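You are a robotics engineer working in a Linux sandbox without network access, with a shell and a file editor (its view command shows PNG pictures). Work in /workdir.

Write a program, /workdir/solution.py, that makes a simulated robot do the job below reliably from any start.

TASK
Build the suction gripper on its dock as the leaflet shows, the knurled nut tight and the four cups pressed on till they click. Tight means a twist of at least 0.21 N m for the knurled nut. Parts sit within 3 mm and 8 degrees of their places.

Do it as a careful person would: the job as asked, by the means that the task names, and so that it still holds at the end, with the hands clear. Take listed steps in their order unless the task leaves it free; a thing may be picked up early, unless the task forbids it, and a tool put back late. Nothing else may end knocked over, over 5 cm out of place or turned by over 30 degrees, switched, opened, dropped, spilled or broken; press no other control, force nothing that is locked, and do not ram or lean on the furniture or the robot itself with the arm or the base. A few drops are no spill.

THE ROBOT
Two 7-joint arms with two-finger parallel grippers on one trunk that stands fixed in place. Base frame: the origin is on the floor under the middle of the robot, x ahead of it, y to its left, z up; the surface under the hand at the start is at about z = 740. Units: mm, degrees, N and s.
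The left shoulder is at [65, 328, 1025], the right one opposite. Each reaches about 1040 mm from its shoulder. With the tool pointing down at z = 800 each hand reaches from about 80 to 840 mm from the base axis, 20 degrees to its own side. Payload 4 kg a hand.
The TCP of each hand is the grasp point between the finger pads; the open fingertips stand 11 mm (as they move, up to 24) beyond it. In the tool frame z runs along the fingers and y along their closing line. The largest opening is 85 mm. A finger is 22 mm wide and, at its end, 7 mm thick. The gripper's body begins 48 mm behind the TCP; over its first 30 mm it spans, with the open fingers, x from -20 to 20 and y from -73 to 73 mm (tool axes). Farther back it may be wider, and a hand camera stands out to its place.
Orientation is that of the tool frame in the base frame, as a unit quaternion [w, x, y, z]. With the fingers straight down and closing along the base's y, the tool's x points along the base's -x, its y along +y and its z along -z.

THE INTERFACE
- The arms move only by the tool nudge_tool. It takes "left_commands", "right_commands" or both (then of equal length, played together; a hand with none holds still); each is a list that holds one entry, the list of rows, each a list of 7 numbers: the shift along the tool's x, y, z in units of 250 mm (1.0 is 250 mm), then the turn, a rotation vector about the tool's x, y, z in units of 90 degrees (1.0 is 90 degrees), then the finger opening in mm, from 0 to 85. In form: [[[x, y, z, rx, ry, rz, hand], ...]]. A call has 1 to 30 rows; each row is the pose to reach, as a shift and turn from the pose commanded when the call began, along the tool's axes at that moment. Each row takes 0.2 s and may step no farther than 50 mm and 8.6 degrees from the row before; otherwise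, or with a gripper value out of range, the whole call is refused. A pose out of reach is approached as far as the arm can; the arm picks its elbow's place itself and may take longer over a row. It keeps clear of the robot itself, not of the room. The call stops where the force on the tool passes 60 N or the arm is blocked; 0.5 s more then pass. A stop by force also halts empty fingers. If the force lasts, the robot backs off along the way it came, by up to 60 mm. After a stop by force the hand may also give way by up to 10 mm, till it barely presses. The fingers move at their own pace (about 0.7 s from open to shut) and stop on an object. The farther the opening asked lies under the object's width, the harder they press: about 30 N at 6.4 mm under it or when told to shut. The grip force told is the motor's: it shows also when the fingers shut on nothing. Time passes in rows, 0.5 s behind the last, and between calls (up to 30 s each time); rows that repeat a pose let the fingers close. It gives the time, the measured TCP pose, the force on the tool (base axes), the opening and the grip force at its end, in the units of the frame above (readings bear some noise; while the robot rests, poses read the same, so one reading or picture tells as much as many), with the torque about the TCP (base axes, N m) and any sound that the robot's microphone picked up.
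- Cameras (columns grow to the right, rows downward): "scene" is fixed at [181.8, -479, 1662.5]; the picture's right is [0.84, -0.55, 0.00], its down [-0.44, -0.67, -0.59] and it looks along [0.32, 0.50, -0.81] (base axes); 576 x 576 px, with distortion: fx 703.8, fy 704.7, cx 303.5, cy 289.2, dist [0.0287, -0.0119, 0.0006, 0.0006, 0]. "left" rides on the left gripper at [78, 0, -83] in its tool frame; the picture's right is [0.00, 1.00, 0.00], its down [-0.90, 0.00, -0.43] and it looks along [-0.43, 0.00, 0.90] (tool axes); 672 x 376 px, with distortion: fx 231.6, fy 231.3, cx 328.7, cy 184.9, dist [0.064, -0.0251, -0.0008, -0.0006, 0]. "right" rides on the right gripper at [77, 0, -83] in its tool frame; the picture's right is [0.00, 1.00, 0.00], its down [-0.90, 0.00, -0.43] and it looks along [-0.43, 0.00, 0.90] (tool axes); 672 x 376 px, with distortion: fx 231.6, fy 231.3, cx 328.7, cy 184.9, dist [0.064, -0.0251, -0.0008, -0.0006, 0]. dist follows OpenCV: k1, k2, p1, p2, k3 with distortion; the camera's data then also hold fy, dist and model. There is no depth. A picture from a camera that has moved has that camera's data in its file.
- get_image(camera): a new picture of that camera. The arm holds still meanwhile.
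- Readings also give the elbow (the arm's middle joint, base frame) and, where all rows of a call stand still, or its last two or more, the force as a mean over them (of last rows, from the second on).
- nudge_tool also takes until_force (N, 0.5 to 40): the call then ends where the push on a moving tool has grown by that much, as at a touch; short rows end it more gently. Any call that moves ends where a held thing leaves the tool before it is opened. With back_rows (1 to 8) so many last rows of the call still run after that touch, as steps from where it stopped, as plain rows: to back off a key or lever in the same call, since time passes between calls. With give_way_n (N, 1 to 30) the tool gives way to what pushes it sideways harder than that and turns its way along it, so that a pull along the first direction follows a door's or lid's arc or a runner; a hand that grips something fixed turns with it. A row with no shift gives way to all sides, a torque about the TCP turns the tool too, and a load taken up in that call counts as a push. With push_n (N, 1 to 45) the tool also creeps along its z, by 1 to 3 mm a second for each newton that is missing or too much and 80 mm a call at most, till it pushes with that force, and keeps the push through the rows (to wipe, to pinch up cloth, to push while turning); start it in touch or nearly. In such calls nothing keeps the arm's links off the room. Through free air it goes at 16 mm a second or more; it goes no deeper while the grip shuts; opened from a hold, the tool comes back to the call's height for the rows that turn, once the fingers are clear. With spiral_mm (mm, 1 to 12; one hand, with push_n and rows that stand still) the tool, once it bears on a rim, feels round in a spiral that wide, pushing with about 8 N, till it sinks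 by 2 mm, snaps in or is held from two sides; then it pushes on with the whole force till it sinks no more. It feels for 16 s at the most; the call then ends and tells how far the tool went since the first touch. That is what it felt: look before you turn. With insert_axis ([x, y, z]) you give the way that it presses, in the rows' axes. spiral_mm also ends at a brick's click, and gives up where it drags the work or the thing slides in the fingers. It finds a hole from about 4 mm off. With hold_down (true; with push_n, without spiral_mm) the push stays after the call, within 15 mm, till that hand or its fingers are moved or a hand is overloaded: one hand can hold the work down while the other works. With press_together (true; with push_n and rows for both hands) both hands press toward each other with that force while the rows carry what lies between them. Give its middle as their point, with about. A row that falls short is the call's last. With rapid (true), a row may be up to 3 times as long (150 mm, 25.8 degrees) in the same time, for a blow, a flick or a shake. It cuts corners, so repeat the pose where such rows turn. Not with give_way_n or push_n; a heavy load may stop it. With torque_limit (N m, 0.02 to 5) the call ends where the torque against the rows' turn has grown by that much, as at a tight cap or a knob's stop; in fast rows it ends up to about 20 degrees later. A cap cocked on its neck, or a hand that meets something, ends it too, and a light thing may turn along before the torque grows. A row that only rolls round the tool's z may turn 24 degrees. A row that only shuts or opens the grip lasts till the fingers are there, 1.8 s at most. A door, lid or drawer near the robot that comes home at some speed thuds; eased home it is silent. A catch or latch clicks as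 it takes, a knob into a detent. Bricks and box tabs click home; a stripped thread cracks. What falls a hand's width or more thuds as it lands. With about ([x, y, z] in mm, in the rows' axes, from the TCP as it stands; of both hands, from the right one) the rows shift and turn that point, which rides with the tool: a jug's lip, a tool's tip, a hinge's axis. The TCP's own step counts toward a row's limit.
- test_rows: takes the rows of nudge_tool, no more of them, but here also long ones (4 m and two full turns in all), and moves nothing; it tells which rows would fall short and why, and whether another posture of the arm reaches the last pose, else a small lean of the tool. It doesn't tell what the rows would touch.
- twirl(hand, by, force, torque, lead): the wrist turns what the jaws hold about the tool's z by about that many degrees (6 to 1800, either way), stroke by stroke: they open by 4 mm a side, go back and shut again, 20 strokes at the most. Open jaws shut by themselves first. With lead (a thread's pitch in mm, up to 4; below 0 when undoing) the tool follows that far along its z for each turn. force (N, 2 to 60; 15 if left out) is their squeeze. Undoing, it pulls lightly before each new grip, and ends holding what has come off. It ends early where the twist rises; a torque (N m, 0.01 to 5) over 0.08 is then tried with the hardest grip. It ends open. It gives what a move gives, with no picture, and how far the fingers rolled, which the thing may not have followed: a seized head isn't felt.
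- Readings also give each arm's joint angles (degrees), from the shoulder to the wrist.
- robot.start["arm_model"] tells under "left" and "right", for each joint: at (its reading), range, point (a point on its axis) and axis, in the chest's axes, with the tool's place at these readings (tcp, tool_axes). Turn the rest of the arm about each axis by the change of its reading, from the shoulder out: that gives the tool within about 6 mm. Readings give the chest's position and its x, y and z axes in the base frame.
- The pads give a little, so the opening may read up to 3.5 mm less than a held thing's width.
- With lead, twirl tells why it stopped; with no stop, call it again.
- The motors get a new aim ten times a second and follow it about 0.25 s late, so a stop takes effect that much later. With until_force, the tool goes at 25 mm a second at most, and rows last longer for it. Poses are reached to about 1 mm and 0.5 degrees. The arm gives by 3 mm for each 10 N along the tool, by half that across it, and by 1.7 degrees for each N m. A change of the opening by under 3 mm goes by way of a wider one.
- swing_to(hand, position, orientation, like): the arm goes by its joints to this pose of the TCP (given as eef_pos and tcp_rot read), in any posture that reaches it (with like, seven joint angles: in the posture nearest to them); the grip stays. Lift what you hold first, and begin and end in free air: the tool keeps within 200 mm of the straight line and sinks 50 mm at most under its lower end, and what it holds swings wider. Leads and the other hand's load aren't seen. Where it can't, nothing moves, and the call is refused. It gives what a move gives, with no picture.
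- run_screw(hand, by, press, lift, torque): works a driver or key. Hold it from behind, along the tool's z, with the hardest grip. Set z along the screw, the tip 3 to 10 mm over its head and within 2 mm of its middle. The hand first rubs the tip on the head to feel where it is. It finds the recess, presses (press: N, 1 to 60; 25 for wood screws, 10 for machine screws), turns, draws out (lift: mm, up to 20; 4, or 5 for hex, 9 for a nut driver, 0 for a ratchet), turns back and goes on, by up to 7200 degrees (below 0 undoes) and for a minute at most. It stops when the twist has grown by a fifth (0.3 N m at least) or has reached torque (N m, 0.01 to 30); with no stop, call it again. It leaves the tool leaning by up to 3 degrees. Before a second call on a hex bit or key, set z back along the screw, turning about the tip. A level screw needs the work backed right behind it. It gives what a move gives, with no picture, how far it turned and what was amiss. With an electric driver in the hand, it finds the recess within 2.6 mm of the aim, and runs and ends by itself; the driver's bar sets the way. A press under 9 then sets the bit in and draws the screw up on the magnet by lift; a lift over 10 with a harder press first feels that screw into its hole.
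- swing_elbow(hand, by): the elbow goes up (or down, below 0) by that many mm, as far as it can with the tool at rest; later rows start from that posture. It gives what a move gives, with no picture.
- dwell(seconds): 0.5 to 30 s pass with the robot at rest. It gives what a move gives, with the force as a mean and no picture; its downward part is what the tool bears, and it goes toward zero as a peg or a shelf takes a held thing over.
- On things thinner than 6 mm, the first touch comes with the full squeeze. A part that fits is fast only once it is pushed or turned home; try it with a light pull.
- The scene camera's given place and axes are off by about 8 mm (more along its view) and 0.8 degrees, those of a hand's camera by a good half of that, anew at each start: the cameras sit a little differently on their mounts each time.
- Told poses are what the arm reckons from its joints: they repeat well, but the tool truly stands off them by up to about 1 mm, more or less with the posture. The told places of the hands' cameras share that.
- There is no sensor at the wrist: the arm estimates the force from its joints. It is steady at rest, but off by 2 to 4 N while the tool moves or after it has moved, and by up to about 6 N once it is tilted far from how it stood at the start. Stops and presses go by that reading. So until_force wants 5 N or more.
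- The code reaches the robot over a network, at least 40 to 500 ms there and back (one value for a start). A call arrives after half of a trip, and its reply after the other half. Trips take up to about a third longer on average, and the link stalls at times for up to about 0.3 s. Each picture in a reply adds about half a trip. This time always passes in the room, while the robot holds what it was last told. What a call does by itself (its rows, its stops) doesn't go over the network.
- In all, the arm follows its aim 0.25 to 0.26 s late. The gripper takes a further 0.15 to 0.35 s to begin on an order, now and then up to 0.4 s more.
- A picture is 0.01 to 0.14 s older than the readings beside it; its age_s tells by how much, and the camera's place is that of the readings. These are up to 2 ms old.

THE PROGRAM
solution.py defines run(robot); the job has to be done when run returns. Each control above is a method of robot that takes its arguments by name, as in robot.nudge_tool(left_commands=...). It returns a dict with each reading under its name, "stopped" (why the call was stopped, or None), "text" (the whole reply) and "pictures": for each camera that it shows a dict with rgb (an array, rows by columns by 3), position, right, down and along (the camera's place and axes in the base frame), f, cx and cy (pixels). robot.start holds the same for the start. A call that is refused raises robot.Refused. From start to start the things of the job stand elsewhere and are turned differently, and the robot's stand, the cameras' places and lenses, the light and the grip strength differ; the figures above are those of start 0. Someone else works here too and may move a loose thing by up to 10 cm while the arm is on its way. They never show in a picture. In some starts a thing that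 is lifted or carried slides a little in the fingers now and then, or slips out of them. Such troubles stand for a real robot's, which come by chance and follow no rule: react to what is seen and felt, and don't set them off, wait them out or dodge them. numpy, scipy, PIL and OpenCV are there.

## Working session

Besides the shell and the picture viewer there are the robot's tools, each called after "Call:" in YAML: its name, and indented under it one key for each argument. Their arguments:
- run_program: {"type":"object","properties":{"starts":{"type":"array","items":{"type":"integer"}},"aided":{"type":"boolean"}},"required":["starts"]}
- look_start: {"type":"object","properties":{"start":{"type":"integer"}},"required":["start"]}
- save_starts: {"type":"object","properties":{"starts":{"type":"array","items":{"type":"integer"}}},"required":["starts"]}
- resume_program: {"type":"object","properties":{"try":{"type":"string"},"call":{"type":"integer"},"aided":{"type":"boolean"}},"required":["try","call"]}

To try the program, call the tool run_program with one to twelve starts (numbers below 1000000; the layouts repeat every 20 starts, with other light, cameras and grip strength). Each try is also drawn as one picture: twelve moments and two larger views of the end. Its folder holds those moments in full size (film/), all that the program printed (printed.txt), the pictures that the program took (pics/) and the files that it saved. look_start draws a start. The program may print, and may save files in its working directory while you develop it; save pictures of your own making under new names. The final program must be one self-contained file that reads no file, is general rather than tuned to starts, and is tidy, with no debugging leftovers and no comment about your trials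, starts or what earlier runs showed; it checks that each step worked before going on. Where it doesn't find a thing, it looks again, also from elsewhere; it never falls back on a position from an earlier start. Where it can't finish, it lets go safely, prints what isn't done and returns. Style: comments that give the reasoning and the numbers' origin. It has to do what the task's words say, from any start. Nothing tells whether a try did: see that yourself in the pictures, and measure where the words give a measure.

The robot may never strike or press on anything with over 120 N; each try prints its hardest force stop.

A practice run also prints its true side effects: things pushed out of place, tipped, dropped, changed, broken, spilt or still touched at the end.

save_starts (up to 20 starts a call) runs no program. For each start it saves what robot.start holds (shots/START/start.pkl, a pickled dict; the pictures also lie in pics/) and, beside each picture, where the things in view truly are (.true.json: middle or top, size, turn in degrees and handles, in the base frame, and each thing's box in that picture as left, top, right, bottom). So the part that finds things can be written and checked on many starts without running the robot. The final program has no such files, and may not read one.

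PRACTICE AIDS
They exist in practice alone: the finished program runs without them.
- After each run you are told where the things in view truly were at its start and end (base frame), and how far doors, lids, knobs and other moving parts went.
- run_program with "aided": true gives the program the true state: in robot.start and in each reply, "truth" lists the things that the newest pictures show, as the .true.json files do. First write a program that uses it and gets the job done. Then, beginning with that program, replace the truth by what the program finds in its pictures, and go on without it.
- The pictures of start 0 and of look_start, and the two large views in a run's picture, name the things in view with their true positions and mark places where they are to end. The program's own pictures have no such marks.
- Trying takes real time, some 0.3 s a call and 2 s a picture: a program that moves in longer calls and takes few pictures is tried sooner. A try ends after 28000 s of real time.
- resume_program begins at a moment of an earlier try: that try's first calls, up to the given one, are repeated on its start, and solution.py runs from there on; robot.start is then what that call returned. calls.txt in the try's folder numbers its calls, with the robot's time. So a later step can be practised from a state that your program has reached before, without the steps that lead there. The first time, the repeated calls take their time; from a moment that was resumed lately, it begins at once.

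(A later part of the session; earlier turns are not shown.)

```bash
cd /workdir && cat src/30_finding.py
```

```text
# ---------------------------------------------------------------- finding things

# What is looked for together, in this order, and the least patch (mm2) that is worth explaining: a third or
# so of the smallest outline. Large things come first, since they stand behind or under the small ones.
FIXTURES = [(("board",), 15000), (("leaflet",), 9000), (("dock", "manifold"), 3000)]
PARTS = [(("manifold",), 3000), (("retainer",), 500), (("ring",), 400), (("cup",), 350), (("filter",), 80),
         (("sleeve", "nut", "stem"), 150)]


def postures(kind):
    """The (yaw, tilt) that are tried for a kind of thing."""
    for tilt in LOOKS[kind].tilts:
        if kind in ROUND:
            yaws = [0] if tilt % 180 == 0 else range(0, 180 if kind in EITHER_WAY_UP else 360, 15)
        else:
            yaws = {"board": range(0, 360, 6), "leaflet": range(-45, 46, 3)}.get(kind, range(0, 90, 9))
        yield from ((yaw, tilt) for yaw in yaws)


def stencil(view, thing):
    """A window round the thing's outline: its corner, the pixels of its colour, and a band outside."""
    uv = np.clip(view.project(thing.points), -150, view.size + 150)
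    corner = np.floor(uv.min(0)).astype(int) - 6
    size = np.ceil(uv.max(0)).astype(int) + 7 - corner
    heights = view.paint(thing.hulls, corner, size)
    inside = heights > 0
    band = grown(inside, 5) & ~grown(inside, 2)
    if thing.kind in SHINY and not thing.lies:
        # Steep walls of bright metal mirror the table, so only the faces on top are grey.
        tops = [hull[hull[:, 2] > hull[:, 2].max() - 0.5] for hull in thing.hulls]
        inside &= view.paint(tops, corner, size) == heights
    elif thing.kind == "stem":
        # Of a lying stem, it is a strip along the upper side.
        inside = view.paint([thing.pose(hull * [0.6, 0.6, 1]) for hull in thing.solid.hulls], corner, size) > 0
    return corner, inside, band


def best_views(views, thing, most=3):
    """The nearest views that have the thing's middle in sight."""
    def sees(view):
        uv = view.project(thing.middle if thing.kind != "leaflet" else thing.pose.p)
        return view.holds(uv, 3) and view.camera.local(thing.middle)[2] > 30 and \
            not view.hidden[int(uv[1]), int(uv[0])]
    return sorted(filter(sees, views), key=lambda view: norm(view.eye - thing.middle))[:most]


class Room:
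    """What is known of the table and of the things on it."""

    CELL, CORNER, CELLS = 5.0, np.array([100.0, -1000.0]), (220, 400)

    def __init__(self):
        self.things, self.inland = [], None
        self.mounted, self.twist = {}, 0.0

    def one(self, kind):
        return next((thing for thing in self.things if thing.kind == kind), None)

    def others(self, *things):
        return [thing for thing in self.things if thing not in things]

    def replace(self, old, new):
        self.things = self.others(old) + ([new] if new else [])
        return new

    def loose(self):
        return [thing for thing in self.others(*self.mounted.values()) if thing.kind in ZONES]

    def seat(self, step):
        return seat_of(step, self.one("dock").pose, self.twist)

    def mount(self, step):
        self.mounted[step] = self.replace(self.mounted.get(step), Thing(step.kind, self.seat(step)))

    def exposed(self, step):
        """Whether the step's part is in or on a port, with nothing over it yet."""
        return step in self.mounted and step.port is not None and not any(
            done.seat > step.seat and done.port in (None, step.port) for done in self.mounted)

    def map_table(self, views):
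        """The table is the hull of the largest green patch; each cell holds its distance from the edge."""
        cells = np.moveaxis(np.indices(self.CELLS), 0, -1) * self.CELL + self.CORNER
        points = np.dstack([cells, np.full(self.CELLS, TABLE)])
        green, seen = np.zeros((2, *self.CELLS))
        for view in views:
            uv = view.project(points)
            sees = view.holds(uv) & (sample(np.float32(view.hidden), uv) == 0)
            green, seen = green + sees * sample(view.colours["green"], uv), seen + sees
        # Averaged over 45 mm, the floor's grain drops out, and the edge comes to lie about 1 cm inside.
        labels, _ = ndimage.label(ndimage.uniform_filter(green / np.maximum(seen, 1), 9) > 0.75)
        table = np.zeros(self.CELLS, np.uint8)
        largest = np.uint8(labels == 1 + np.argmax(np.bincount(labels.ravel())[1:]))
        cv2.fillConvexPoly(table, cv2.convexHull(cv2.findNonZero(largest)), 1)
        self.inland = ndimage.distance_transform_edt(table) * self.CELL

    def fence_off_leaflet(self):
        """Takes the ground under the leaflet and its stand, 260 mm deep, out of the table."""
        leaflet = self.one("leaflet")
        cells = np.moveaxis(np.indices(self.CELLS), 0, -1) * self.CELL + self.CORNER - leaflet.pose.p[:2]
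        x, y = np.moveaxis(cells @ turn(Z, leaflet.yaw)[:2, :2], -1, 0)
        self.inland = np.minimum(self.inland, np.hypot(np.maximum(np.abs(x - 130) - 130, 0),
                                                       np.maximum(np.abs(y) - 215, 0)))

    def from_edge(self, points):
        cells = (np.asarray(points)[..., :2] - self.CORNER) / self.CELL
        row, column = np.moveaxis(np.clip(np.round(cells), 0, np.subtract(self.CELLS, 1)).astype(int), -1, 0)
        return self.inland[row, column]

    def platforms(self, points):
        """The heights over the table that a part can rest at, each with how far the points lie outside its edge."""
        board, dock, found = self.one("board"), self.one("dock"), {}
        if board:
            found[14] = (np.abs(board.pose.local(points)[:, :2]) - (135.5, 88)).max(1)
        if dock:
            xy = dock.pose.local(points)[:, :2]
            found[10], found[22] = np.abs(xy).max(1) - 55, np.linalg.norm(xy, axis=1) - 38
            if self.deck():
                found[self.deck()] = np.linalg.norm(xy, axis=1) - 67
        return found

    def deck(self):
        """The height of the gripper's top face, on which a part that slips may lodge; 0 before the manifold is on."""
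        return max([0] + [top for kind, top in (("manifold", 120), ("retainer", 133))
                          if any(step.kind == kind for step in self.mounted)])

    def misfit(self, part):
        """By how many mm a part would stick in a platform, or have its middle beside the one that it rests on."""
        level, heights = round(part.foot - TABLE), part.skin[:, 2] - TABLE
        sunk = [-outside[heights < top].min() for top, outside in self.platforms(part.skin).items() if level < top < 30]
        return max([0, *self.platforms(part.middle[None]).get(level, ()), *sunk])

    def evidence(self, view, colour, others):
        """How much each pixel has the colour, and whether it tells: known things of that colour do not."""
        tells = ~grown(view.cover([thing for thing in others if thing.colour == colour]) > 0, 1)
        if colour == "grey":
            tells &= cv2.resize(np.uint8(self.from_edge(view.ground) > 0), tuple(view.size.tolist())) > 0
        return view.colours[colour], tells

    def outline(self, views, thing, others):
        """How well the thing's colour fills its outline and ends there: 1 at best, None if it is hidden."""
        scores, weights = [], []
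        for view in views:
            corner, inside, band = stencil(view, thing)
            colour, tells = self.evidence(view, thing.colour, others)
            tells = tells & (view.cover(others) <= max(thing.middle[2] - TABLE, 15))
            colour, tells = window(colour, corner, inside.shape[::-1]), window(tells, corner, inside.shape[::-1]) > 0
            if (inside & tells).sum() > (0.02 if thing.kind == "leaflet" else 0.35) * inside.sum():
                scores.append(colour[inside & tells].mean() - colour[band & tells].sum() / band.sum())
                weights.append((inside & tells).mean() / norm(view.eye - thing.middle) ** 2)
        return float(np.average(scores, weights=weights)) if scores else None

    def refine(self, views, thing, others, reaches=(4, 2.5, 1.5, 1), search=0):
        """Fits a thing that rests on something to the pictures. Its merit stays 0 unless they bear it out."""
        views, solid = best_views(views, thing), thing.solid
        turns = thing.lies or thing.kind not in ROUND
        rocks = thing.lies and thing.kind == "stem"

        def place(x):
            R = tipped(thing.yaw + x[2], thing.pose.tilt + x[3])
            return resting(solid, thing.middle[:2] + x[:2], R, thing.foot)

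        targets = [(view, solid, place, view.cover(others)) for view in views]
        start = likeliest(targets, grid(*[np.arange(-search, search + 1, 2.0)] * 2, [0], [0])) if search else None
        x, edges = fit_edges(targets, [5, 5, 8 if turns else 1e-3, 4 if rocks else 1e-3], reaches, start=start)
        thing = Thing(thing.kind, place(x))
        thing.filled = self.outline(views, thing, others)
        # A true thing fills 0.5 to 0.95 of its outline and shows 0.3 to 0.8 of its edges.
        if thing.filled is not None and thing.filled > 0.4 and edges > 0.15:
            # One picture tells near and low from far and high but poorly; where a part can rest decides that.
            thing.merit = max(thing.filled + edges - (thing.kind in ROUND) * max(self.misfit(thing) - 2, 0) / 10, 0.1)
        return thing

    def slide(self, view, gain, band_gain, kind, R, uv, level, reach):
        """Slides a thing's outline from the pixel uv to where it takes in most of its colour."""
        solid = SHAPES[kind]
        height = resting(solid, np.zeros(2), R, level)(solid.middle)[2]
        anchor = (R @ solid.middle) * (kind == "leaflet")
        for _ in range(1 if np.max(reach) < 25 else 2):
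            at = view.on_level(uv, level if kind == "leaflet" else height) + anchor
            corner, inside, band = stencil(view, Thing(kind, resting(solid, at, R, level)))
            size = np.array(inside.shape[::-1]) + 2 * reach
            gains = sum(cv2.matchTemplate(window(image, corner - reach, size), np.float32(mask), cv2.TM_CCORR)
                        for image, mask in ((gain, inside), (band_gain, band)))
            _, best, _, shift = cv2.minMaxLoc(gains)
            uv, reach = uv + shift - reach, np.array([12, 12])
        at = view.on_level(uv, level if kind == "leaflet" else height) + anchor
        return best, Thing(kind, resting(solid, at, R, level))

    def explain(self, views, view, patch, kinds, others, floor=0):
        """The thing that best accounts for a patch of colour in one of the views, or None.

        With a floor of 0 it rests on the table or on a low platform; otherwise at that height on the gripper.
        """
        colour, tells = self.evidence(view, LOOKS[kinds[0]].colour, others)
        tells = tells & (view.cover(others) <= floor + 25)
        gain, band_gain = (np.where(patch, 2, 1) * colour - 1) * tells, -colour * tells
        pixels = np.argwhere(patch)[:, ::-1]
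        uv, reach = (pixels.min(0) + pixels.max(0)) / 2, np.ptp(pixels, axis=0) // 2 + 3
        levels = [top for top, outside in self.platforms(view.on_level(pixels, TABLE + 20)).items()
                  if floor < top < 30 and outside.min() < 5]
        tried = []
        for kind in kinds:
            for (yaw, tilt), level in itertools.product(postures(kind), [floor] + levels * (kind in ROUND)):
                score, thing = self.slide(view, gain, band_gain, kind, tipped(yaw, tilt), uv, TABLE + level, reach)
                if level == 0 or self.platforms(thing.middle[None])[level][0] < 7:
                    tried.append((score, (kind, tilt, level), thing))
        if not tried:
            return None
        tried.sort(key=lambda entry: -entry[0])
        matches, counts = [], Counter()
        for score, posture, thing in tried:
            counts[posture] += 1
            if score > max(0.5 * tried[0][0], 0) and counts[posture] <= 2 and len(matches) < 8:
                matches.append(self.refine(views, thing, others))
        # What lies on the table below the gripper can pass for a part on top of it, but poorly.
        return best_of(thing for thing in matches if (thing.merit > 0.8 or not floor)
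                       and (thing.kind == "leaflet" or self.from_edge(thing.middle) > 8))

    def patches(self, view, colour, least_area, floor):
        """The patches of a colour that no known thing accounts for, with their angle off the plumb line."""
        amount, tells = self.evidence(view, colour, self.things)
        tells &= view.cover(self.things) <= floor + 25
        count, labels, stats, middles = cv2.connectedComponentsWithStats(np.uint8((amount > 0.5) & tells))
        for i in range(1, count):
            point = view.on_level(middles[i], TABLE + floor + 15)
            slant = np.degrees(np.arctan2(apart(point, view.eye), view.eye[2] - point[2]))
            least_pixels = least_area / view.pixel_size(point) ** 2
            if stats[i, 4] > least_pixels and slant < 58 and (
                    self.platforms(point[None])[floor][0] < 15 if floor else self.from_edge(point) > 0):
                patch = labels == i
                cut = (grown(patch, 3) & view.hidden).any() or not view.holds(np.argwhere(patch)[:, ::-1], 1).all()
                yield slant + 30 * cut, view, patch, least_pixels

    def discover(self, views, kinds, least_area, floor=0):
        """Adds the things of these kinds (all of one colour) that the views show and that are not known yet."""
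        colour = LOOKS[kinds[0]].colour
        patches = [patch for view in views for patch in self.patches(view, colour, least_area, floor)]
        for _, view, patch, least_pixels in sorted(patches, key=lambda entry: entry[0]):
            # Things that touch make one patch; what is left of it is explained in turn.
            for _ in range(4):
                patch = patch & self.evidence(view, colour, self.things)[1]
                if patch.sum() < least_pixels or not cv2.erode(np.uint8(patch), np.ones((3, 3), np.uint8)).any():
                    break
                thing = self.explain(views, view, patch, kinds, self.things, floor)
                if not thing:
                    break
                self.things.append(thing)
        for kind in kinds:
            while self.missing(kind) < 0:
                self.replace(min((thing for thing in self.others(*self.mounted.values()) if thing.kind == kind),
                                 key=lambda thing: thing.merit), None)

    def missing(self, kind):
        return LOOKS[kind].count - sum(thing.kind == kind for thing in self.things)

    def discover_missing(self, views, groups=PARTS):
        for (kinds, least_area), floor in itertools.product(groups, sorted({self.deck(), 0}, reverse=True)):
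            if any(self.missing(kind) for kind in kinds):
                self.discover(views, kinds, least_area, floor)
                if kinds == ("leaflet",) and self.one("leaflet"):
                    self.fence_off_leaflet()

    def confirm(self, views, kinds, least_area):
        """Finds a large thing afresh in the last view, which has it whole, and keeps what fits all views best."""
        old = self.one(kinds[0])
        self.replace(old, None)
        self.discover(views[-1:], kinds, least_area)
        new = self.one(kinds[0])
        fits = [self.refine(views, thing, self.others(new), search=search)
                for thing in (old, new) if thing for search in (0, 24)]
        self.replace(new, best_of(fits) or old)

    def update(self, view, part=None):
        """Brings the loose parts up to date with a close picture; the one it was taken of is judged afresh."""
        unseen = []
        for thing in sorted(self.loose(), key=lambda thing: thing is part):
            others = self.others(thing)
            if apart(thing.middle, view.eye) > 1.1 * (view.eye[2] - TABLE) + 60 or not best_views([view], thing):
                continue
            fitted = self.refine([view], thing, others, (6, 4, 2.5, 1.5, 1))
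            if thing is part and fitted.filled is not None:
                floor = self.deck() if thing.foot > TABLE + 30 else 0
                amount, tells = self.evidence(view, thing.colour, others)
                patch = (amount > 0.5) & tells & grown(view.paint(thing.hulls), 12) & (view.cover(others) <= floor + 25)
                fresh = self.explain([view], view, patch, (thing.kind,), others, floor) if patch.sum() > 20 else None
                self.replace(thing, best_of([fitted, fresh]))
            elif fitted.merit > max(0.85, thing.merit - 0.15):
                self.replace(thing, fitted)
            elif fitted.filled is not None and fitted.filled < 0.15:
                self.replace(thing, None)
                unseen.append(thing)
        self.discover_missing([view])
        # A side glance can miss a part, so it is kept in mind as an obstacle unless it has turned up elsewhere.
        for thing in unseen:
            if thing is not part and self.missing(thing.kind) > (part is not None and part.kind == thing.kind):
                self.things.append(thing)

    def refit_gripper(self, view, step, in_front):
        """Fits the dock with all that is on it to a close picture. Returns the step's seat as seen there."""
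        dock, spot = self.one("dock"), self.seat(step._replace(seat=step.entry)).p

        def dock_at(x):
            # It may also seem to lean a little about the spot that matters, if the camera is a little off.
            return Pose(spot + x[:3], turn_by((x[5], x[6], x[3]))) * dock.pose.shifted(-spot)

        def target(thing, place):
            return view, thing.solid, place, view.cover(self.others(thing) + in_front)

        targets = {None: target(dock, dock_at)}
        for done, thing in self.mounted.items():
            targets[done] = target(thing, lambda x, done=done: seat_of(done, dock_at(x), self.twist + x[4]))
        start = np.zeros(7)
        if len(self.mounted) < 3:
            start = likeliest(targets.values(), grid(*[np.arange(-6, 6.1, 1.0)] * 2, *[[0]] * 5))
        elif step.kind in ("filter", "stem", "retainer"):
            start = likeliest(targets.values(), grid(*[np.arange(-2, 2.1, 1.0)] * 2, [0], [0], np.arange(-6, 6.1), [0], [0]))
        x, support = fit_edges(targets.values(), [1.5, 1.5, 0.7, 0.5, 2, 0.2, 0.2], (3, 2, 1.5, 1, 1), start=start)
        self.support = support
        if support < 0.2:
            return None
        self.twist += x[4]
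        self.replace(dock, Thing("dock", Pose(dock.pose.p + [x[0], x[1], 0], turn(Z, dock.yaw + x[3]))))
        for done in self.mounted:
            self.mount(done)
        seat = seat_of(step, dock_at(x), self.twist)
        # The manifold and the stems have play of their own, up to 0.8 mm.
        host = STEPS[2] if step.kind in ("filter", "stem") else STEPS[7 + step.port] if step.kind == "cup" else None
        if host:
            _, solid, _, cover = targets[host]
            pose = seat_of(host, dock_at(x), self.twist)
            off, _ = fit_edges([(view, solid, lambda x: pose.shifted([x[0], x[1], 0]), cover)], [0.4, 0.4], (2, 1.5, 1))
            seat = seat.shifted([off[0], off[1], 0])
        return seat

    def height_over_seat(self, view, step):
        """How far over its seat a close picture shows the step's part, upright; None if it doesn't."""
        seat = self.refit_gripper(view, step, [Thing(step.kind, self.seat(step))] * (step.kind != "filter"))
        seat = seat or self.seat(step)
        if step.kind in ("filter", "stem"):
            # A filter that is home lies 10 mm deep: bronze fills about a third of the port's mouth and there is
            # none round it. A stem that is home hides it.
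            rim = seat.shifted((step.entry - step.seat) * Z)
            mouth, near = (view.paint([rim(hull) for hull in Lathe([(0, radius), (height, radius)]).hulls()]) > 0
                           for radius, height in ((10.6, 0.1), (18, 16)))
            bronze, tells = self.evidence(view, "bronze", self.loose())
            inside, outside = (bronze[where].sum() / max(mouth.sum(), 1)
                               for where in (mouth, near & tells & ~grown(mouth, 1)))
            self.note = inside, outside
            if step.kind == "filter" or inside > 0.1:
                return 0.0 if step.kind == "filter" and inside > 0.1 and outside < 0.1 else None
        targets = [(view, SHAPES[step.kind], seat.shifted, view.cover(self.others(self.mounted.get(step))))]
        start = likeliest(targets, grid([-1, 0, 1], [-1, 0, 1], np.arange(-2, 68 if step.port is None else 14, 2)))
        off, support = fit_edges(targets, [0.7, 0.7, 1], start=start)
        filled = self.outline([view], Thing(step.kind, seat.shifted(off)), self.others(self.mounted.get(step)))
        self.note = off, support, -9 if filled is None else filled
        if step.kind == "cup" and filled is not None and filled < 0.3:
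            return None
        return float(off[2]) if support > 0.25 else None


def best_of(things):
    return max((thing for thing in things if thing and thing.merit), key=lambda thing: thing.merit, default=None)


# ---------------------------------------------------------------- where the hand's camera truly sits


class Pads:
    """The edges of the open finger pads that their camera sees against a brighter ground."""

    middle, span = np.zeros(3), 100.0

    def __init__(self, gap):
        lines = []
        for y in (gap / 2, -gap / 2):
            out = np.sign(y) * Y
            lines += [segment_points((-5, y, 11), (5, y, 11), 0.5), segment_points((-11, y, -25), (-11, y, 4), 1),
                      segment_points((11, y, -26.1) + 2.5 * out, (11, y, -26.1) + 6 * out, 0.4),
                      segment_points((9.5, y, 10.1) + 0.7 * out, (9.5, y, 10.1) + 5 * out, 0.4)]
        self.edges = tuple(map(np.vstack, zip(*lines)))
        self.inner = self.edges[0][np.abs(self.edges[0][:, 1]) == gap / 2]

    def visible_edges(self, eye, step):
        return self.edges


def pad_picture(views):
    """The brightest of the views' pixels: only the hand stays dark in it."""
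    view = copy.copy(views[0])
    view.smooth = np.max([other.smooth for other in views], 0)
    return view


def pad_target(view):
    return view, Pads(view.gap), lambda x: view.hand, np.zeros_like(view.hidden, np.uint8)


def camera_from_pads(views, camera):
    """The camera's place in the hand, from where the pads stand in its pictures."""
    view = pad_picture(views)
    inner = Pads(view.gap).inner
    # The told place is off by about 5 mm; the search goes to over three times that.
    steps = np.arange(-17, 17.1, 1.0)
    shifts = np.stack(np.meshgrid(steps, steps, steps), -1).reshape(-1, 1, 3)
    inner, bright = inner[::4], np.log(view.smooth.mean(2) + 4)
    inward = -np.sign(inner[:, 1:2]) * Y
    rises = np.concatenate([
        np.clip(sample(bright, view.pixels(camera.local(inner + inward - some)))
                - sample(bright, view.pixels(camera.local(inner - inward - some))), -0.5, 0.5).sum(1)
        for some in np.array_split(shifts, 4)])
    camera = camera.shifted(shifts[np.argmax(rises), 0])
    x, support = fit_edges([pad_target(view)], [3, 3, 3], (4, 3, 2, 1.5, 1), lambda x: camera.shifted(x))
    return camera.shifted(x)


def camera_from_things(views, camera, room):
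    """Refines the camera's pose in the hand till the pads and the large things fit in all its views at once."""
    things = [thing for thing in map(room.one, ("board", "dock")) if thing]
    targets = [pad_target(pad_picture(views))]
    for i, thing in enumerate(things):
        def place(x, k=7 + 3 * i, pose=thing.pose):
            return Pose(pose.p + [x[k], x[k + 1], x[6]], turn(Z, x[k + 2]) @ pose.R)

        targets += [(view, thing.solid, place, view.cover(room.others(thing))) for view in best_views(views, thing, 4)]

    def mount(x):
        return camera * Pose(x[:3], turn_by(x[3:6]))

    # The camera's shift and turn, the table's height, and each thing's place and turn.
    spread = [2, 2, 2, 0.6, 0.6, 0.6, 1.5] + [5, 5, 2] * len(things)
    return mount(fit_edges(targets, spread, (4, 3, 2, 1.5, 1, 1), mount)[0])


def table_tint(views):
    """Most of what lies before the robot is bare table, and that is the greenest of it."""
    found = np.vstack([tints(view.rgb)[1::4, 1::4][(np.abs(view.ground[..., 0] - 575) < 175)
                                                   & (np.abs(view.ground[..., 1]) < 400) & ~view.hidden[1::4, 1::4]]
                       for view in views])
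    return np.median(found[found[:, 1] > np.percentile(found[:, 1], 30)], 0)
```

```bash
cd /workdir && cat src/40_arm.py
```

```text
# ---------------------------------------------------------------- the arms

UPPER_ARM, FOREARM, WRIST_TO_TCP = 420.8, 314.3, 309.4  # from robot.start["arm_model"]
JOINT_SIGNS = {"left": np.array([-1, 1, 1, 1, 1, 1, 1]), "right": np.array([1, 1, -1, 1, -1, 1, -1])}
CRUISE = TABLE + 230  # a TCP this high carries any part over the rod
FELL_SHORT = "the pose is out of reach"


class Hitch(Exception):
    """Something went otherwise than planned, and the step has to be tried afresh."""


class Trouble(Exception):
    """Something that the program has no answer to."""


def pointing(yaw, lean=0.0):
    """Tool axes with the fingers down and the camera's side towards the heading yaw.

    A lean above 0 swings the hand's body away from that side, so that the camera rises.
    """
    return turn(Z, yaw) @ turn(Y, -lean) @ np.diag([1.0, -1.0, -1.0])


def yaw_and_lean(hand):
    return heading(hand.R[:, 1]) + 90, float(np.degrees(np.arcsin(hand.R[2, 0])))


def overhead(point, height, yaw=0.0, lean=25.4):
    """The hand's pose with its camera over the point, this high over the table; at 25.4 it looks straight down."""
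    R = pointing(yaw, lean)
    return Pose(at_height(point, TABLE + height) - R @ CAMERA.p, R)


class Arm:
    def __init__(self, robot, side):
        self.robot, self.side, self.reply = robot, side, robot.start
        self.sign = 1 if side == "left" else -1
        self.shoulder = np.array(robot.start["chest position"]) + at_height(
            robot.start["arm_model"][side]["point"][0], 0)
        self.offset = np.zeros(3)
        self.pose, self.gap = self.measured(), 85.0
        self.camera = self.told_camera = CAMERA
        self.tint = np.zeros(2)
        self.park = overhead((490, self.sign * 540), 380, lean=0)
        self.barred, self.heard = [], set()  # poses that did not work; sounds of late

    def call(self, control, **arguments):
        """Calls a control that moves the arm and notes the sounds that it tells of."""
        self.reply = control(**arguments)
        self.heard.update((self.reply.get("heard") or "").split(", "))
        return self.reply

    def read(self, name):
        return np.array(self.reply[f"{self.side}_{name}"], float)

    def measured(self):
        w, x, y, z = self.read("tcp_rot")
        return Pose(self.read("eef_pos") + self.offset, Rotation.from_quat([x, y, z, w]).as_matrix())

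    @property
    def opening(self):
        return float(self.read("finger_gap"))

    def joints(self, pose):
        """Joint angles for a pose with the elbow up (the links' 12 mm offsets left out), or None."""
        wrist = pose.p - WRIST_TO_TCP * pose.axis - self.shoulder
        far = norm(wrist)
        if not 260 < far < UPPER_ARM + FOREARM - 8:
            return None
        azimuth = heading(wrist)
        shoulder = np.degrees(np.arccos(wrist[2] / far)
                              - np.arccos((UPPER_ARM ** 2 - FOREARM ** 2 + far ** 2) / (2 * UPPER_ARM * far)))
        elbow = np.degrees(np.arccos((far ** 2 - UPPER_ARM ** 2 - FOREARM ** 2) / (2 * UPPER_ARM * FOREARM)))
        m = (turn(Z, azimuth) @ turn(Y, shoulder + elbow)).T @ pose.R * [-1, -1, 1]
        return np.array([azimuth, shoulder, 0, elbow, heading(m[:, 2]), np.degrees(np.arccos(m[2, 2])),
                         heading((-m[2, 0], m[2, 1]))])

    def reaches(self, pose, spare=10):
        """Whether the pose is in reach with some degrees to spare, clear of the trunk and the parked arm."""
        j, wrist = self.joints(pose), pose.p - WRIST_TO_TCP * pose.axis
        return (j is not None and abs(j[4]) < 130 - spare and 5 + spare < j[5] < 117 - spare / 2
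                and abs(j[6]) < 175 - spare and abs(j[0]) < 100 and wrist[0] > 290 - 0.8 * min(abs(wrist[1]), 200)
                and min(self.sign * wrist[1], self.sign * pose.p[1]) > -240
                and not any(apart(pose.p, bar.p) < 30 and norm(turn_between(pose.R, bar.R)) < 25 for bar in self.barred))

    def between(self, start, goal):
        """The way from start to goal as a function of 0..1, turning the way round that the wrist allows."""
        roll = wrap(yaw_and_lean(goal)[0] - yaw_and_lean(start)[0])
        a, b = self.joints(start), self.joints(goal)
        if a is not None and b is not None and norm(goal.p - start.p) + abs(roll) > 30:
            roll += 360 * round(((b[0] - b[6]) - (a[0] - a[6]) - roll) / 360)
        rest = turn_between(start.R, turn(Z, -roll) @ goal.R)
        return lambda s: Pose(start.p + s * (goal.p - start.p), turn(Z, s * roll) @ start.R @ turn_by(s * rest))

    def steps(self, start, goal, pace):
        """Poses for the rows from start to goal, speeding up and slowing down over about two rows."""
        way = self.between(start, goal)
        turned = sum(norm(turn_between(way(s).R, way(s + 0.25).R)) for s in (0, 0.25, 0.5, 0.75))
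        rows = max(norm(goal.p - start.p) / pace, turned / 8.0)
        sizes = np.ones(max(1, int(np.ceil(rows))))
        if norm(goal.p - start.p) > 25:
            sizes = np.r_[0.5, np.ones(int(np.ceil(max(rows - 1, 0)))), 0.5, 0.2]
        return [way(s) for s in np.cumsum(sizes) / sizes.sum()]

    def move(self, *goals, pace=45.0, rest=0, gap=None, **options):
        """Goes through the goals in straight lines; pace is in mm a row. Returns why it stopped, or None."""
        self.gap = self.gap if gap is None else float(np.clip(gap, 0, 85))
        poses, last = [], self.pose
        for goal in goals:
            poses += self.steps(last, goal, pace)
            last = goal
        poses += [last] * rest
        while poses:
            rows = []
            for pose in poses[:30]:
                turned = turn_between(self.pose.R, pose.R)
                if norm(turned) > 165:
                    break
                rows.append([*(self.pose.local(pose.p) / 250).tolist(), *(turned / 90).tolist(), self.gap])
            self.call(self.robot.nudge_tool, **{f"{self.side}_commands": [rows]}, **options)
            self.pose, poses = poses[len(rows) - 1], poses[len(rows):]
            stopped, now = self.reply["stopped"], self.measured()
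            if not stopped and not options and "short" in self.reply["text"]:
                stopped = FELL_SHORT
            if stopped or "push_n" in options:
                self.pose = now
            if stopped:
                return stopped
        return None

    def grip(self, gap):
        self.move(rest=1, gap=gap)
        return self.opening

    def swing(self, goal):
        """Goes by the joints, into the posture with the elbow up."""
        x, y, z, w = Rotation.from_matrix(goal.R).as_quat().tolist()
        self.call(self.robot.swing_to, hand=self.side, position=(goal.p - self.offset).tolist(),
                  orientation=[w, x, y, z], like=(self.joints(goal) * JOINT_SIGNS[self.side]).tolist())
        self.pose = self.measured()

    @property
    def twisted(self):
        """Near the shoulder's axis the arm can slip into a posture from which it soon runs into a joint's end."""
        joints, upright = self.read("joint angles"), self.joints(self.pose)
        return abs(joints[2]) > 100 or (joints[1] < -10 and upright is not None and upright[1] > 5)

    def untwist(self):
        self.move(Pose(at_height(self.pose.p, max(self.pose.p[2], self.park.p[2])), self.pose.R))
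        self.swing(self.park)

    def raise_elbow(self):
        """The elbow sinks sideways little by little, and the reach is reckoned with it up."""
        if abs(self.read("joint angles")[2]) > 20:
            self.call(self.robot.swing_elbow, hand=self.side, by=300)
            self.pose = self.measured()

    def picture(self):
        return self.robot.get_image(camera=self.side)["pictures"][self.side]

    def view(self, picture):
        """A picture also tells where the hand is, more finely than the readings do."""
        hand = told_pose(picture) * self.told_camera.inverse()
        return View(picture, hand, self.opening, self.camera, self.tint)

    def look(self):
        view = self.view(self.picture())
        self.offset, self.pose = self.offset + view.hand.p - self.measured().p, view.hand
        return view

    def sweep(self, poses):
        """Views from these poses. Their readings' mean also gives the camera's told place in the hand."""
        pictures, mounts = [], []
        for pose in poses:
            self.swing(pose)
            pictures.append(self.picture())
            mounts.append(self.measured().inverse() * told_pose(pictures[-1]))
        self.camera = self.told_camera = Pose(np.mean([mount.p for mount in mounts], 0),
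                                              Rotation.from_matrix([mount.R for mount in mounts]).mean().as_matrix())
        return [self.view(picture) for picture in pictures]
```

```bash
cd /workdir && cat src/50_planning.py
```

```text
# ---------------------------------------------------------------- room for the hand

HEADROOM = 3.0  # under the hand; heights are known to about 1 mm
HOVER = 70.0  # over a grasp, where the camera has the part and its neighbours in sight
MARGINS = {9: 0.0, 5: 0.4, 3: 1.2, 2: 2.5}  # room beside the hand in mm, and the cost of having no more


@cache
def underside(opening, width, lean):
    """Points on what faces down of a hand that shuts from the opening to the width, at yaw 0."""
    # The parts behind the fingers are given 3 mm more, since a small turn of the hand moves them.
    fingers = [Block(*box) for gap in (opening, width) for box in finger_boxes(gap)]
    body = [Block(low - 3, high + 3) for low, high in hand_boxes(opening)[len(fingers) // 2:]]
    points = np.vstack([block.skin(3) for block in fingers] + [block.skin(6) for block in body])
    R = pointing(0, lean)
    covered = np.any([block.inside(points - R[2], 0.01) for block in fingers + body], 0)
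    return points[~covered] @ R.T


def hand_points(hand, opening, width):
    yaw, lean = yaw_and_lean(hand)
    return underside(round(opening), round(width), round(lean)) @ turn(Z, yaw).T + hand.p


def clearance(points, opening):
    """How near points (in the tool's frame) are to the space that the hand sweeps as it comes in and shuts."""
    boxes = hand_boxes(opening)
    boxes[0, 0, 1], boxes[:, 0, 2] = -opening / 2, -np.inf
    boxes[0, 1, 2] = boxes[1, 1, 2] = fingertips(0)
    return min(np.maximum(low - points, points - high).max(1).min(initial=np.inf) for low, high in boxes)


class Terrain:
    """The height of the things over each square millimetre of the table."""

    def __init__(self, things):
        self.maps = {0: np.zeros(np.multiply(Room.CELLS, int(Room.CELL)), np.uint8)}
        hulls = [hull for thing in things if thing.kind != "leaflet" for hull in thing.hulls]
        for leaflet in (thing for thing in things if thing.kind == "leaflet"):
            hulls += [leaflet.pose(Block((0, -215, z), (2, 215, z + 5)).corners) for z in range(0, 305, 5)]
        for hull in sorted(hulls, key=lambda hull: hull[:, 2].max()):
            outline = cv2.convexHull(np.int32((hull[:, 1::-1] - Room.CORNER[::-1]) * 16))
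            cv2.fillConvexPoly(self.maps[0], outline, int(min(round(hull[:, 2].max() - TABLE), 255)), shift=4)

    def rise(self, points, margin):
        """How far the points have to rise to have headroom over all that lies within the margin beside them."""
        if margin not in self.maps:
            disc = cv2.getStructuringElement(cv2.MORPH_ELLIPSE, (2 * margin + 1,) * 2)
            self.maps[margin] = cv2.dilate(self.maps[0], disc)
        heights = self.maps[margin]
        row, column = (points[:, :2] - (Room.CORNER - 0.5)).astype(int).T
        return float((heights.take(row * heights.shape[1] + column, mode="clip") - points[:, 2]).max()) + TABLE + HEADROOM

    def fit(self, points, most_rise=0.0):
        """The cost of coming straight down to the points or a little short of them, and how far short."""
        options = []
        for margin, cost in reversed(MARGINS.items()):
            rise = max(self.rise(points, margin), 0)
            if rise > most_rise + 0.01:
                break
            options.append((cost + 0.08 * rise, rise))
        return min(options, default=(np.inf, 0))


# ---------------------------------------------------------------- ways to hold a part

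# Stretches of a part's axis beside which the pads can bear: from, to, the width there, and the opening that
# passes over the part with about 5 mm a side. The crosses are taken at the hub, between their arms.
ZONES = {"sleeve": [(0, 46, 50, 60)], "ring": [(0, 18.7, 54, 64)], "manifold": [(2, 31, 52.8, 66)],
         "filter": [(0, 18, 16, 26)], "stem": [(16, 38, 14, 25), (8, 16, 23.2, 33)],
         "retainer": [(5, 17.5, 28.2, 39)], "nut": [(0, 14.6, 31, 41)],
         "cup": [(30, 35.5, 41, 50), (17, 24.8, 36.4, 50)]}
# How far over its seat a part may be let go: the palm meets the rod, or the fingers the manifold, before the
# part is home, and it slides down the column or the port from there.
SLIDES = {"sleeve": 42, "ring": 24, "filter": 22, "nut": 9}

Hold = namedtuple("Hold", "part contact width opening cost")  # part: its pose in the hand
# way_out: from the grasp to where the hand hovers. rough: the part may turn as the fingers shut on it.
Pick = namedtuple("Pick", "cost arm part hand hold way_out rough", defaults=(HOVER * Z, False))
Plan = namedtuple("Plan", "cost pick put step")  # put: the hand's pose at the end; step: None on the table


def part_axes(kind, yaw, tilt):
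    """A part's axes when its y or its diagonal lies along the closing line of a hand at this yaw."""
    return tipped(yaw, tilt) @ turn(Z, 0 if kind in ROUND else 45)


@cache
def all_holds(kind, angle):
    """The holds, best first, in which the hand's lean and the part's tilt add up to the angle."""
    R, holds = pointing(0).T @ part_axes(kind, 0, angle), []
    shifts = np.array([(x, 0, z) for x in np.arange(-21, 22, 1.5) for z in np.arange(-25, 25, 1.0)])
    for first, last, width, opening in ZONES[kind]:
        along = np.linspace(first, last, 41)
        origins = shifts + fingertips(width) * Z - (first + last) / 2 * R[:, 2]
        line = origins[:, None] + along[:, None] * R[:, 2] - fingertips(width) * Z
        on_pad = (np.abs(line[..., 0]) < 10) & (line[..., 2] < -1) & (line[..., 2] > -36)
        for origin, points, on in zip(origins, line, on_pad):
            borne = on.mean() * (last - first)
            if borne >= 5:
                # Good is a long line of contact, near the pad's middle line and 11 mm behind its tip.
                x, _, z = points[on].mean(0)
                holds.append(Hold(Pose(origin, R), np.array([x, 0, z + fingertips(width)]), width, opening,
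                                  4 / borne + abs(x) / 7 + abs(z + 11) / 15))
    return sorted(holds, key=lambda hold: hold.cost)


def clear_of_hand(kind, hold):
    """Whether nothing of the part but where it is gripped comes within 1 mm of the hand."""
    skin = hold.part(SHAPES[kind].skin)
    boxes = hand_boxes(hold.width + (1 if kind in ROUND else 3))[:, :, None] + np.array([[[-1, 0, -1]], [[1, 0, 1]]])
    return not np.all((skin > boxes[:, 0]) & (skin < boxes[:, 1]), -1).any()


@cache
def useful_holds(kind, lean, tilt, new_tilt):
    """The best hold that keeps the hand off the table before and after, and others higher up or to a side."""
    def over_foot(hold, lean):
        R = pointing(0, lean)
        foot = (hold.part.p + SHAPES[kind].points @ hold.part.R.T) @ R[2]
        return underside(round(hold.opening), round(hold.width), round(lean))[:, 2].min() - foot.min()

    found, least = [], {-1: HEADROOM, 0: HEADROOM, 1: HEADROOM}
    for hold in all_holds(kind, lean + tilt):
        side = int(np.clip(hold.contact[0] / 4, -1, 1))
        if over_foot(hold, lean) >= least[side] and over_foot(hold, lean + tilt - new_tilt) >= 0 \
                and (kind in ROUND or not side) and clear_of_hand(kind, hold):
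            found.append(hold)
            least[side] = over_foot(hold, lean) + max(1.9, SHAPES[kind].height / 15)
    return found


# ---------------------------------------------------------------- what to do next


def cheapest(plans):
    return min(filter(None, plans), key=lambda plan: plan.cost, default=None)


def upright_lean(held):
    """The hand's lean at which a part that is held so stands upright."""
    return float(np.degrees(np.arctan2(held.axis[0], -held.axis[2])))


class Planner:
    """Works out, from what is known of the room, which hand takes which part how and where to."""

    def __init__(self, room, arms):
        self.room, self.arms = room, arms
        self.out_of_the_way = []  # where parts stand that can wait there for their turn
        self.surprises = []  # where a part was not as an earlier picture had it

    @staticmethod
    def effort(arm, hand):
        """The cost of a pose for an arm: infinite if it, or the height to travel at, is out of reach."""
        if not (arm.reaches(hand) and arm.reaches(Pose(at_height(hand.p, CRUISE), hand.R))):
            return np.inf
        return (abs(arm.joints(hand)[6]) / 165) ** 4 + max(apart(hand.p, arm.shoulder) - 500, 0) / 300

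    @staticmethod
    def sides(part):
        """The ways to come at a part: its origin, the hand's yaw, and the part's tilt towards the camera."""
        if part.lies:
            ends = [(part.pose.p, part.yaw)]
            if part.kind in EITHER_WAY_UP:
                ends.append((part.pose(part.solid.height * Z), part.yaw + 180))
            return [(origin, yaw + 90 - 90 * way, way * round(part.pose.tilt)) for origin, yaw in ends for way in (1, -1)]
        if part.kind in ROUND:
            return [(part.pose.p, yaw, 0 if part.stands else 180) for yaw in range(0, 360, 10)]
        return [(part.pose.p, part.yaw + yaw, 0) for yaw in (45, 135, 225, 315)]

    def picks(self, part, terrain, leans, turn_to=None):
        """Ways to take the part and then hold it at the tilt turn_to, best first, each with its lean by then."""
        options = []
        for (origin, yaw, tilt), lean in itertools.product(self.sides(part), leans):
            tilt = -180 if tilt == 180 and lean > 0 else tilt
            new_tilt = tilt if turn_to is None else np.sign(tilt) * turn_to
            new_lean, frame = lean + tilt - new_tilt, Pose(origin, part_axes(part.kind, yaw, tilt))
            for hold in useful_holds(part.kind, lean, tilt, new_tilt) if abs(new_lean) <= 60 else ():
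                options.append((hold.cost + (abs(lean) + abs(new_lean)) / 30, frame, hold, new_lean))
        best, bound = {}, np.inf
        for cost, frame, hold, new_lean in sorted(options, key=lambda option: option[0]):
            if cost > bound:
                break
            hand = frame * hold.part.inverse()
            cost += terrain.fit(hand_points(hand, hold.opening, hold.width))[0]
            for arm in self.arms if cost < bound else ():
                # A hand that already hovers there has just seen the part, and is best left as it is.
                total = (cost + self.effort(arm, hand) + min(apart(arm.pose.p, hand.p), 150) / 300
                         + min(norm(turn_between(arm.pose.R, hand.R)), 25) / 80)
                if total < best.get((arm, id(hold), new_lean), (np.inf,))[0]:
                    best[arm, id(hold), new_lean] = Pick(total, arm, part, hand, hold)
                    bound = min(bound, total + 1.0)
        return sorted(((pick, key[2]) for key, pick in best.items()), key=lambda entry: entry[0].cost)

    def puts(self, pick, lean, yaws, place, terrain, most_rise):
        """The poses of the hand, with their costs, that bring the part to place(its axes)."""
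        for yaw in yaws:
            hand = place(pointing(yaw, lean) @ pick.hold.part.R) * pick.hold.part.inverse()
            cost = self.effort(pick.arm, hand) + abs(wrap(yaw - yaw_and_lean(pick.hand)[0])) / 400
            if cost < np.inf:
                tight, rise = terrain.fit(hand_points(hand, pick.hold.opening, pick.hold.width), most_rise)
                if tight < np.inf:
                    yield cost + tight, hand.shifted(rise * Z)

    def seating(self, pick, lean, step, terrain):
        """The best plan that brings a part, upright at this lean of the hand, to its seat."""
        seat = self.room.seat(step)
        yaws = range(0, 360, 10) if step.kind in ROUND else seat.yaw + np.arange(45, 360, 90)
        return cheapest(Plan(pick.cost + cost, pick, hand, step) for cost, hand in self.puts(
            pick, lean, yaws, lambda R: Pose(seat.p, R), terrain, SLIDES.get(step.kind, 0)))

    def mounting(self, part, step, things):
        """The best plan that takes a standing part straight to its seat among these things, or None."""
        if not part.stands:
            return None
        terrain, best = Terrain([thing for thing in things if thing is not part]), None
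        # The nut is run down by the wrist, so the tool must stand along the rod.
        for pick, lean in self.picks(part, terrain, (0,) if part.kind == "nut" else (0, -12, 12)):
            if not best or pick.cost < best.cost:
                best = cheapest([best, self.seating(pick, lean, step, terrain)])
        return best

    def free_spots(self, pick, terrain):
        """Places on the bare table with room all round, best first: roomy, near, and handy for the mounting."""
        part, dock = pick.part, self.room.one("dock")
        room = ndimage.distance_transform_edt(terrain.maps[0][::5, ::5] == 0) * Room.CELL
        room = np.minimum(room, self.room.inland - 10) - part.solid.span / 2
        cells = np.argwhere(room[::5, ::5] > 35) * 5
        spots, room = cells * Room.CELL + Room.CORNER, room[tuple(cells.T)]
        from_dock, from_part = (np.linalg.norm(spots - thing.middle[:2], axis=1) for thing in (dock, part))

        def strain(arm):
            far = np.linalg.norm(spots - arm.shoulder[:2], axis=1)
            return np.abs(far - 470) / 100 + 10 * ((far > 620) | (arm.sign * spots[:, 1] < -200))

        # An upright hand reaches 680 mm from its shoulder, and it has to get to the dock's far port with the part.
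        stretch = [apart(arm.shoulder, dock.middle) for arm in self.arms]
        able = [arm for arm, far in zip(self.arms, stretch) if far <= max(600, min(stretch))]
        cost = (np.maximum(90 - room, 0) / 25 + (from_part + from_dock) / 500
                + np.min([strain(arm) for arm in able], 0) + 20 * (strain(pick.arm) > 10))
        cost[(from_dock < 190) | (from_part < 40)] = np.inf
        return [spots[i] for i in np.argsort(cost)[:60] if cost[i] < np.inf]

    @staticmethod
    def leans(kind):
        """Past 57 degrees the hand's camera or its back would meet the table."""
        return (0, *range(-57, 58, 6)) if kind in ROUND else range(-24, 25, 12)

    def setting_down(self, pick, lean, terrain, most_rise=HEADROOM + 0.5):
        """The best plan that sets a part on a free spot, lying only in a way that lets it be stood up."""
        kind, solid = pick.part.kind, pick.part.solid
        for spot in self.free_spots(pick, terrain):
            for cost, hand in sorted(self.puts(pick, lean, range(0, 360, 20), lambda R: resting(solid, spot, R, TABLE),
                                               terrain, most_rise), key=lambda entry: entry[0]):
                there = Thing(kind, hand * pick.hold.part)
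                if cost < 1.5 and (not there.lies or self.picks(there, terrain, self.leans(kind), 0)):
                    return Plan(pick.cost + cost, pick, hand, None)
        return None

    def putting_away(self, pick):
        """A plan that sets the part in hand down, standing if that can be done, else as it can rest."""
        terrain, lean = Terrain(self.room.things), upright_lean(pick.hold.part)
        leans = [wrap(lean - way * tilt) for tilt in LOOKS[pick.part.kind].tilts for way in (1, -1)]
        return next(filter(None, (self.setting_down(pick, lean, terrain, rise) for rise in (HEADROOM + 0.5, 20)
                                  for lean in leans if abs(lean) <= 60)), None)

    def rough_picks(self, part):
        """Ways to shut the fingers on a part from any side, with the pads' ends 9 mm past its middle if they can."""
        for yaw, lean, play in itertools.product(range(0, 360, 15), range(-28, 57, 7), (24, 10)):
            R = pointing(yaw, lean)
            x, y, _ = ((part.skin - part.middle) @ R).T
            y = y[np.abs(x) < 12]
            width = np.ptp(y)
            hand = Pose(part.middle + R @ (0, y.min() + width / 2, 9 - fingertips(width)), R)
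            lowest = hand.p[2] + (hand_boxes(width) * R[2]).min(1).sum(1).min()
            hand = hand.shifted(max(part.foot + HEADROOM - lowest, 0) * Z)
            hold = Hold(hand.inverse() * part.pose, hand.local(part.middle), width, width + play, 0)
            if hold.opening <= 85 and abs(hold.contact[0]) < 9 and hold.contact[2] < fingertips(width) - 2:
                for arm in self.arms:
                    cost = width / 15 + abs(lean) / 40 + 8 / play + min(apart(arm.pose.p, hand.p), 150) / 300
                    yield Pick(cost + self.effort(arm, hand), arm, part, hand, hold, rough=True)

    def fetching(self, part):
        """A plan that gets a part out of a tight spot or an odd posture and onto a free spot.

        The hand comes in along its own axis, so it also gets under the manifold.
        """
        others = self.room.others(part)
        terrain, around = Terrain(others), np.vstack([thing.skin for thing in others])
        around = around[(around[:, 2] > part.foot + 1) & (np.linalg.norm(around - part.middle, axis=1) < 260)]
        found, bound = [], np.inf
        for pick in sorted(self.rough_picks(part), key=lambda pick: pick.cost):
            if pick.cost >= bound:
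                break
            room = min(clearance(pick.hand.local(around), pick.hold.opening), 12)
            for way_out in np.outer((-HOVER, -100, -130), pick.hand.axis) if room > 2 else ():
                points = np.vstack([hand_points(pick.hand, pick.hold.opening, pick.hold.width), part.skin])
                if terrain.rise(points + way_out, 5) <= 0 and pick.arm.reaches(pick.hand.shifted(way_out)):
                    found.append(pick._replace(cost=pick.cost + 8 / room - 8 / 12, way_out=way_out))
                    bound = min(bound, found[-1].cost)
                    break
        return next(filter(None, (self.setting_down(pick, yaw_and_lean(pick.hand)[1], terrain)
                                  for pick in sorted(found, key=lambda pick: pick.cost))), None)

    def puzzling(self, part):
        """Whether the part has twice proved not to be as it looked. It may be tilted in a hole or on an edge."""
        return sum(apart(part.middle, point) < 15 for point in self.surprises) >= 2

    def shifting(self, part):
        """A plan that takes a part to a free spot, if it can be done so also a step nearer to standing."""
        terrain = Terrain(self.room.others(part))
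        # The hand can turn a part by 110 degrees at most, so one on its head is first laid on its side.
        turns = [] if part.stands else [0] if part.lies else [round(LOOKS[part.kind].tilts[-2])]
        for turn_to in turns + [None]:
            for pick, lean in self.picks(part, terrain, self.leans(part.kind), turn_to)[:8]:
                plan = self.setting_down(pick, lean, terrain)
                if plan:
                    return plan
        return self.fetching(part)

    def freeing(self, part):
        """A plan that shifts the part, or first a neighbour that makes it hard to get at."""
        def ease(*gone):
            picks = self.picks(part, Terrain(self.room.others(part, *gone)), self.leans(part.kind))
            return picks[0][0].cost if picks else np.inf

        near = [other for other in self.room.loose() if other is not part
                and apart(other.middle, part.middle) < 70 + (other.solid.span + part.solid.span) / 2]
        near.sort(key=lambda other: apart(other.middle, part.middle))
        now = ease()
        first = [other for other in near if ease(other) < now - 1.5] if now > 4.5 else []
        return next(filter(None, map(self.shifting, first + [part] + near)), None)

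    def clearing(self, radius):
        """A plan that shifts a part from within this radius of the dock, where the gripper would bar the way."""
        room = self.room
        for part in sorted(room.loose(), key=lambda part: apart(part.middle, room.one("dock").middle)):
            last = [step for step in STEPS if step.kind == part.kind][-1]
            before = STEPS[:STEPS.index(last)]
            if (len(before) > 2 and apart(part.middle, room.one("dock").middle) < radius
                    and not any(apart(part.middle, point) < 3 for point in self.out_of_the_way)):
                gone = {step.kind for step in before} - {part.kind}
                plan = self.mounting(part, last, [thing for thing in room.things if thing.kind not in gone]
                                     + [Thing(step.kind, room.seat(step)) for step in before])
                plan = None if plan and plan.pick.cost < 3.5 else self.freeing(part)
                if plan:
                    return plan
                self.out_of_the_way.append(part.middle)
        return None

    def revised(self, plan):
        """The plan made anew for what a close look has shown of its part, or None if that is quite different."""
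        old = plan.pick.part
        for part in self.room.loose():
            if part.kind == old.kind and apart(part.middle, old.middle) < 12:
                if self.puzzling(part):
                    return self.fetching(part)
                if abs(part.pose.tilt - old.pose.tilt) < 30:
                    return self.mounting(part, plan.step, self.room.things) if plan.step else self.shifting(part)
                self.surprises.append(part.middle)
        return None

    def next_move(self, step):
        """The plan that brings the step nearer, or None."""
        # The dock's plate is cleared before the sleeve goes on, and a hand's width round it before the manifold.
        parts = [part for part in self.room.loose() if part.kind == step.kind]
        return (self.clearing({"sleeve": 80, "manifold": 175}.get(step.kind, 0))
                or cheapest(map(self.fetching, filter(self.puzzling, parts)))
                or cheapest(self.mounting(part, step, self.room.things) for part in parts)
                or cheapest(map(self.freeing, parts)))
```

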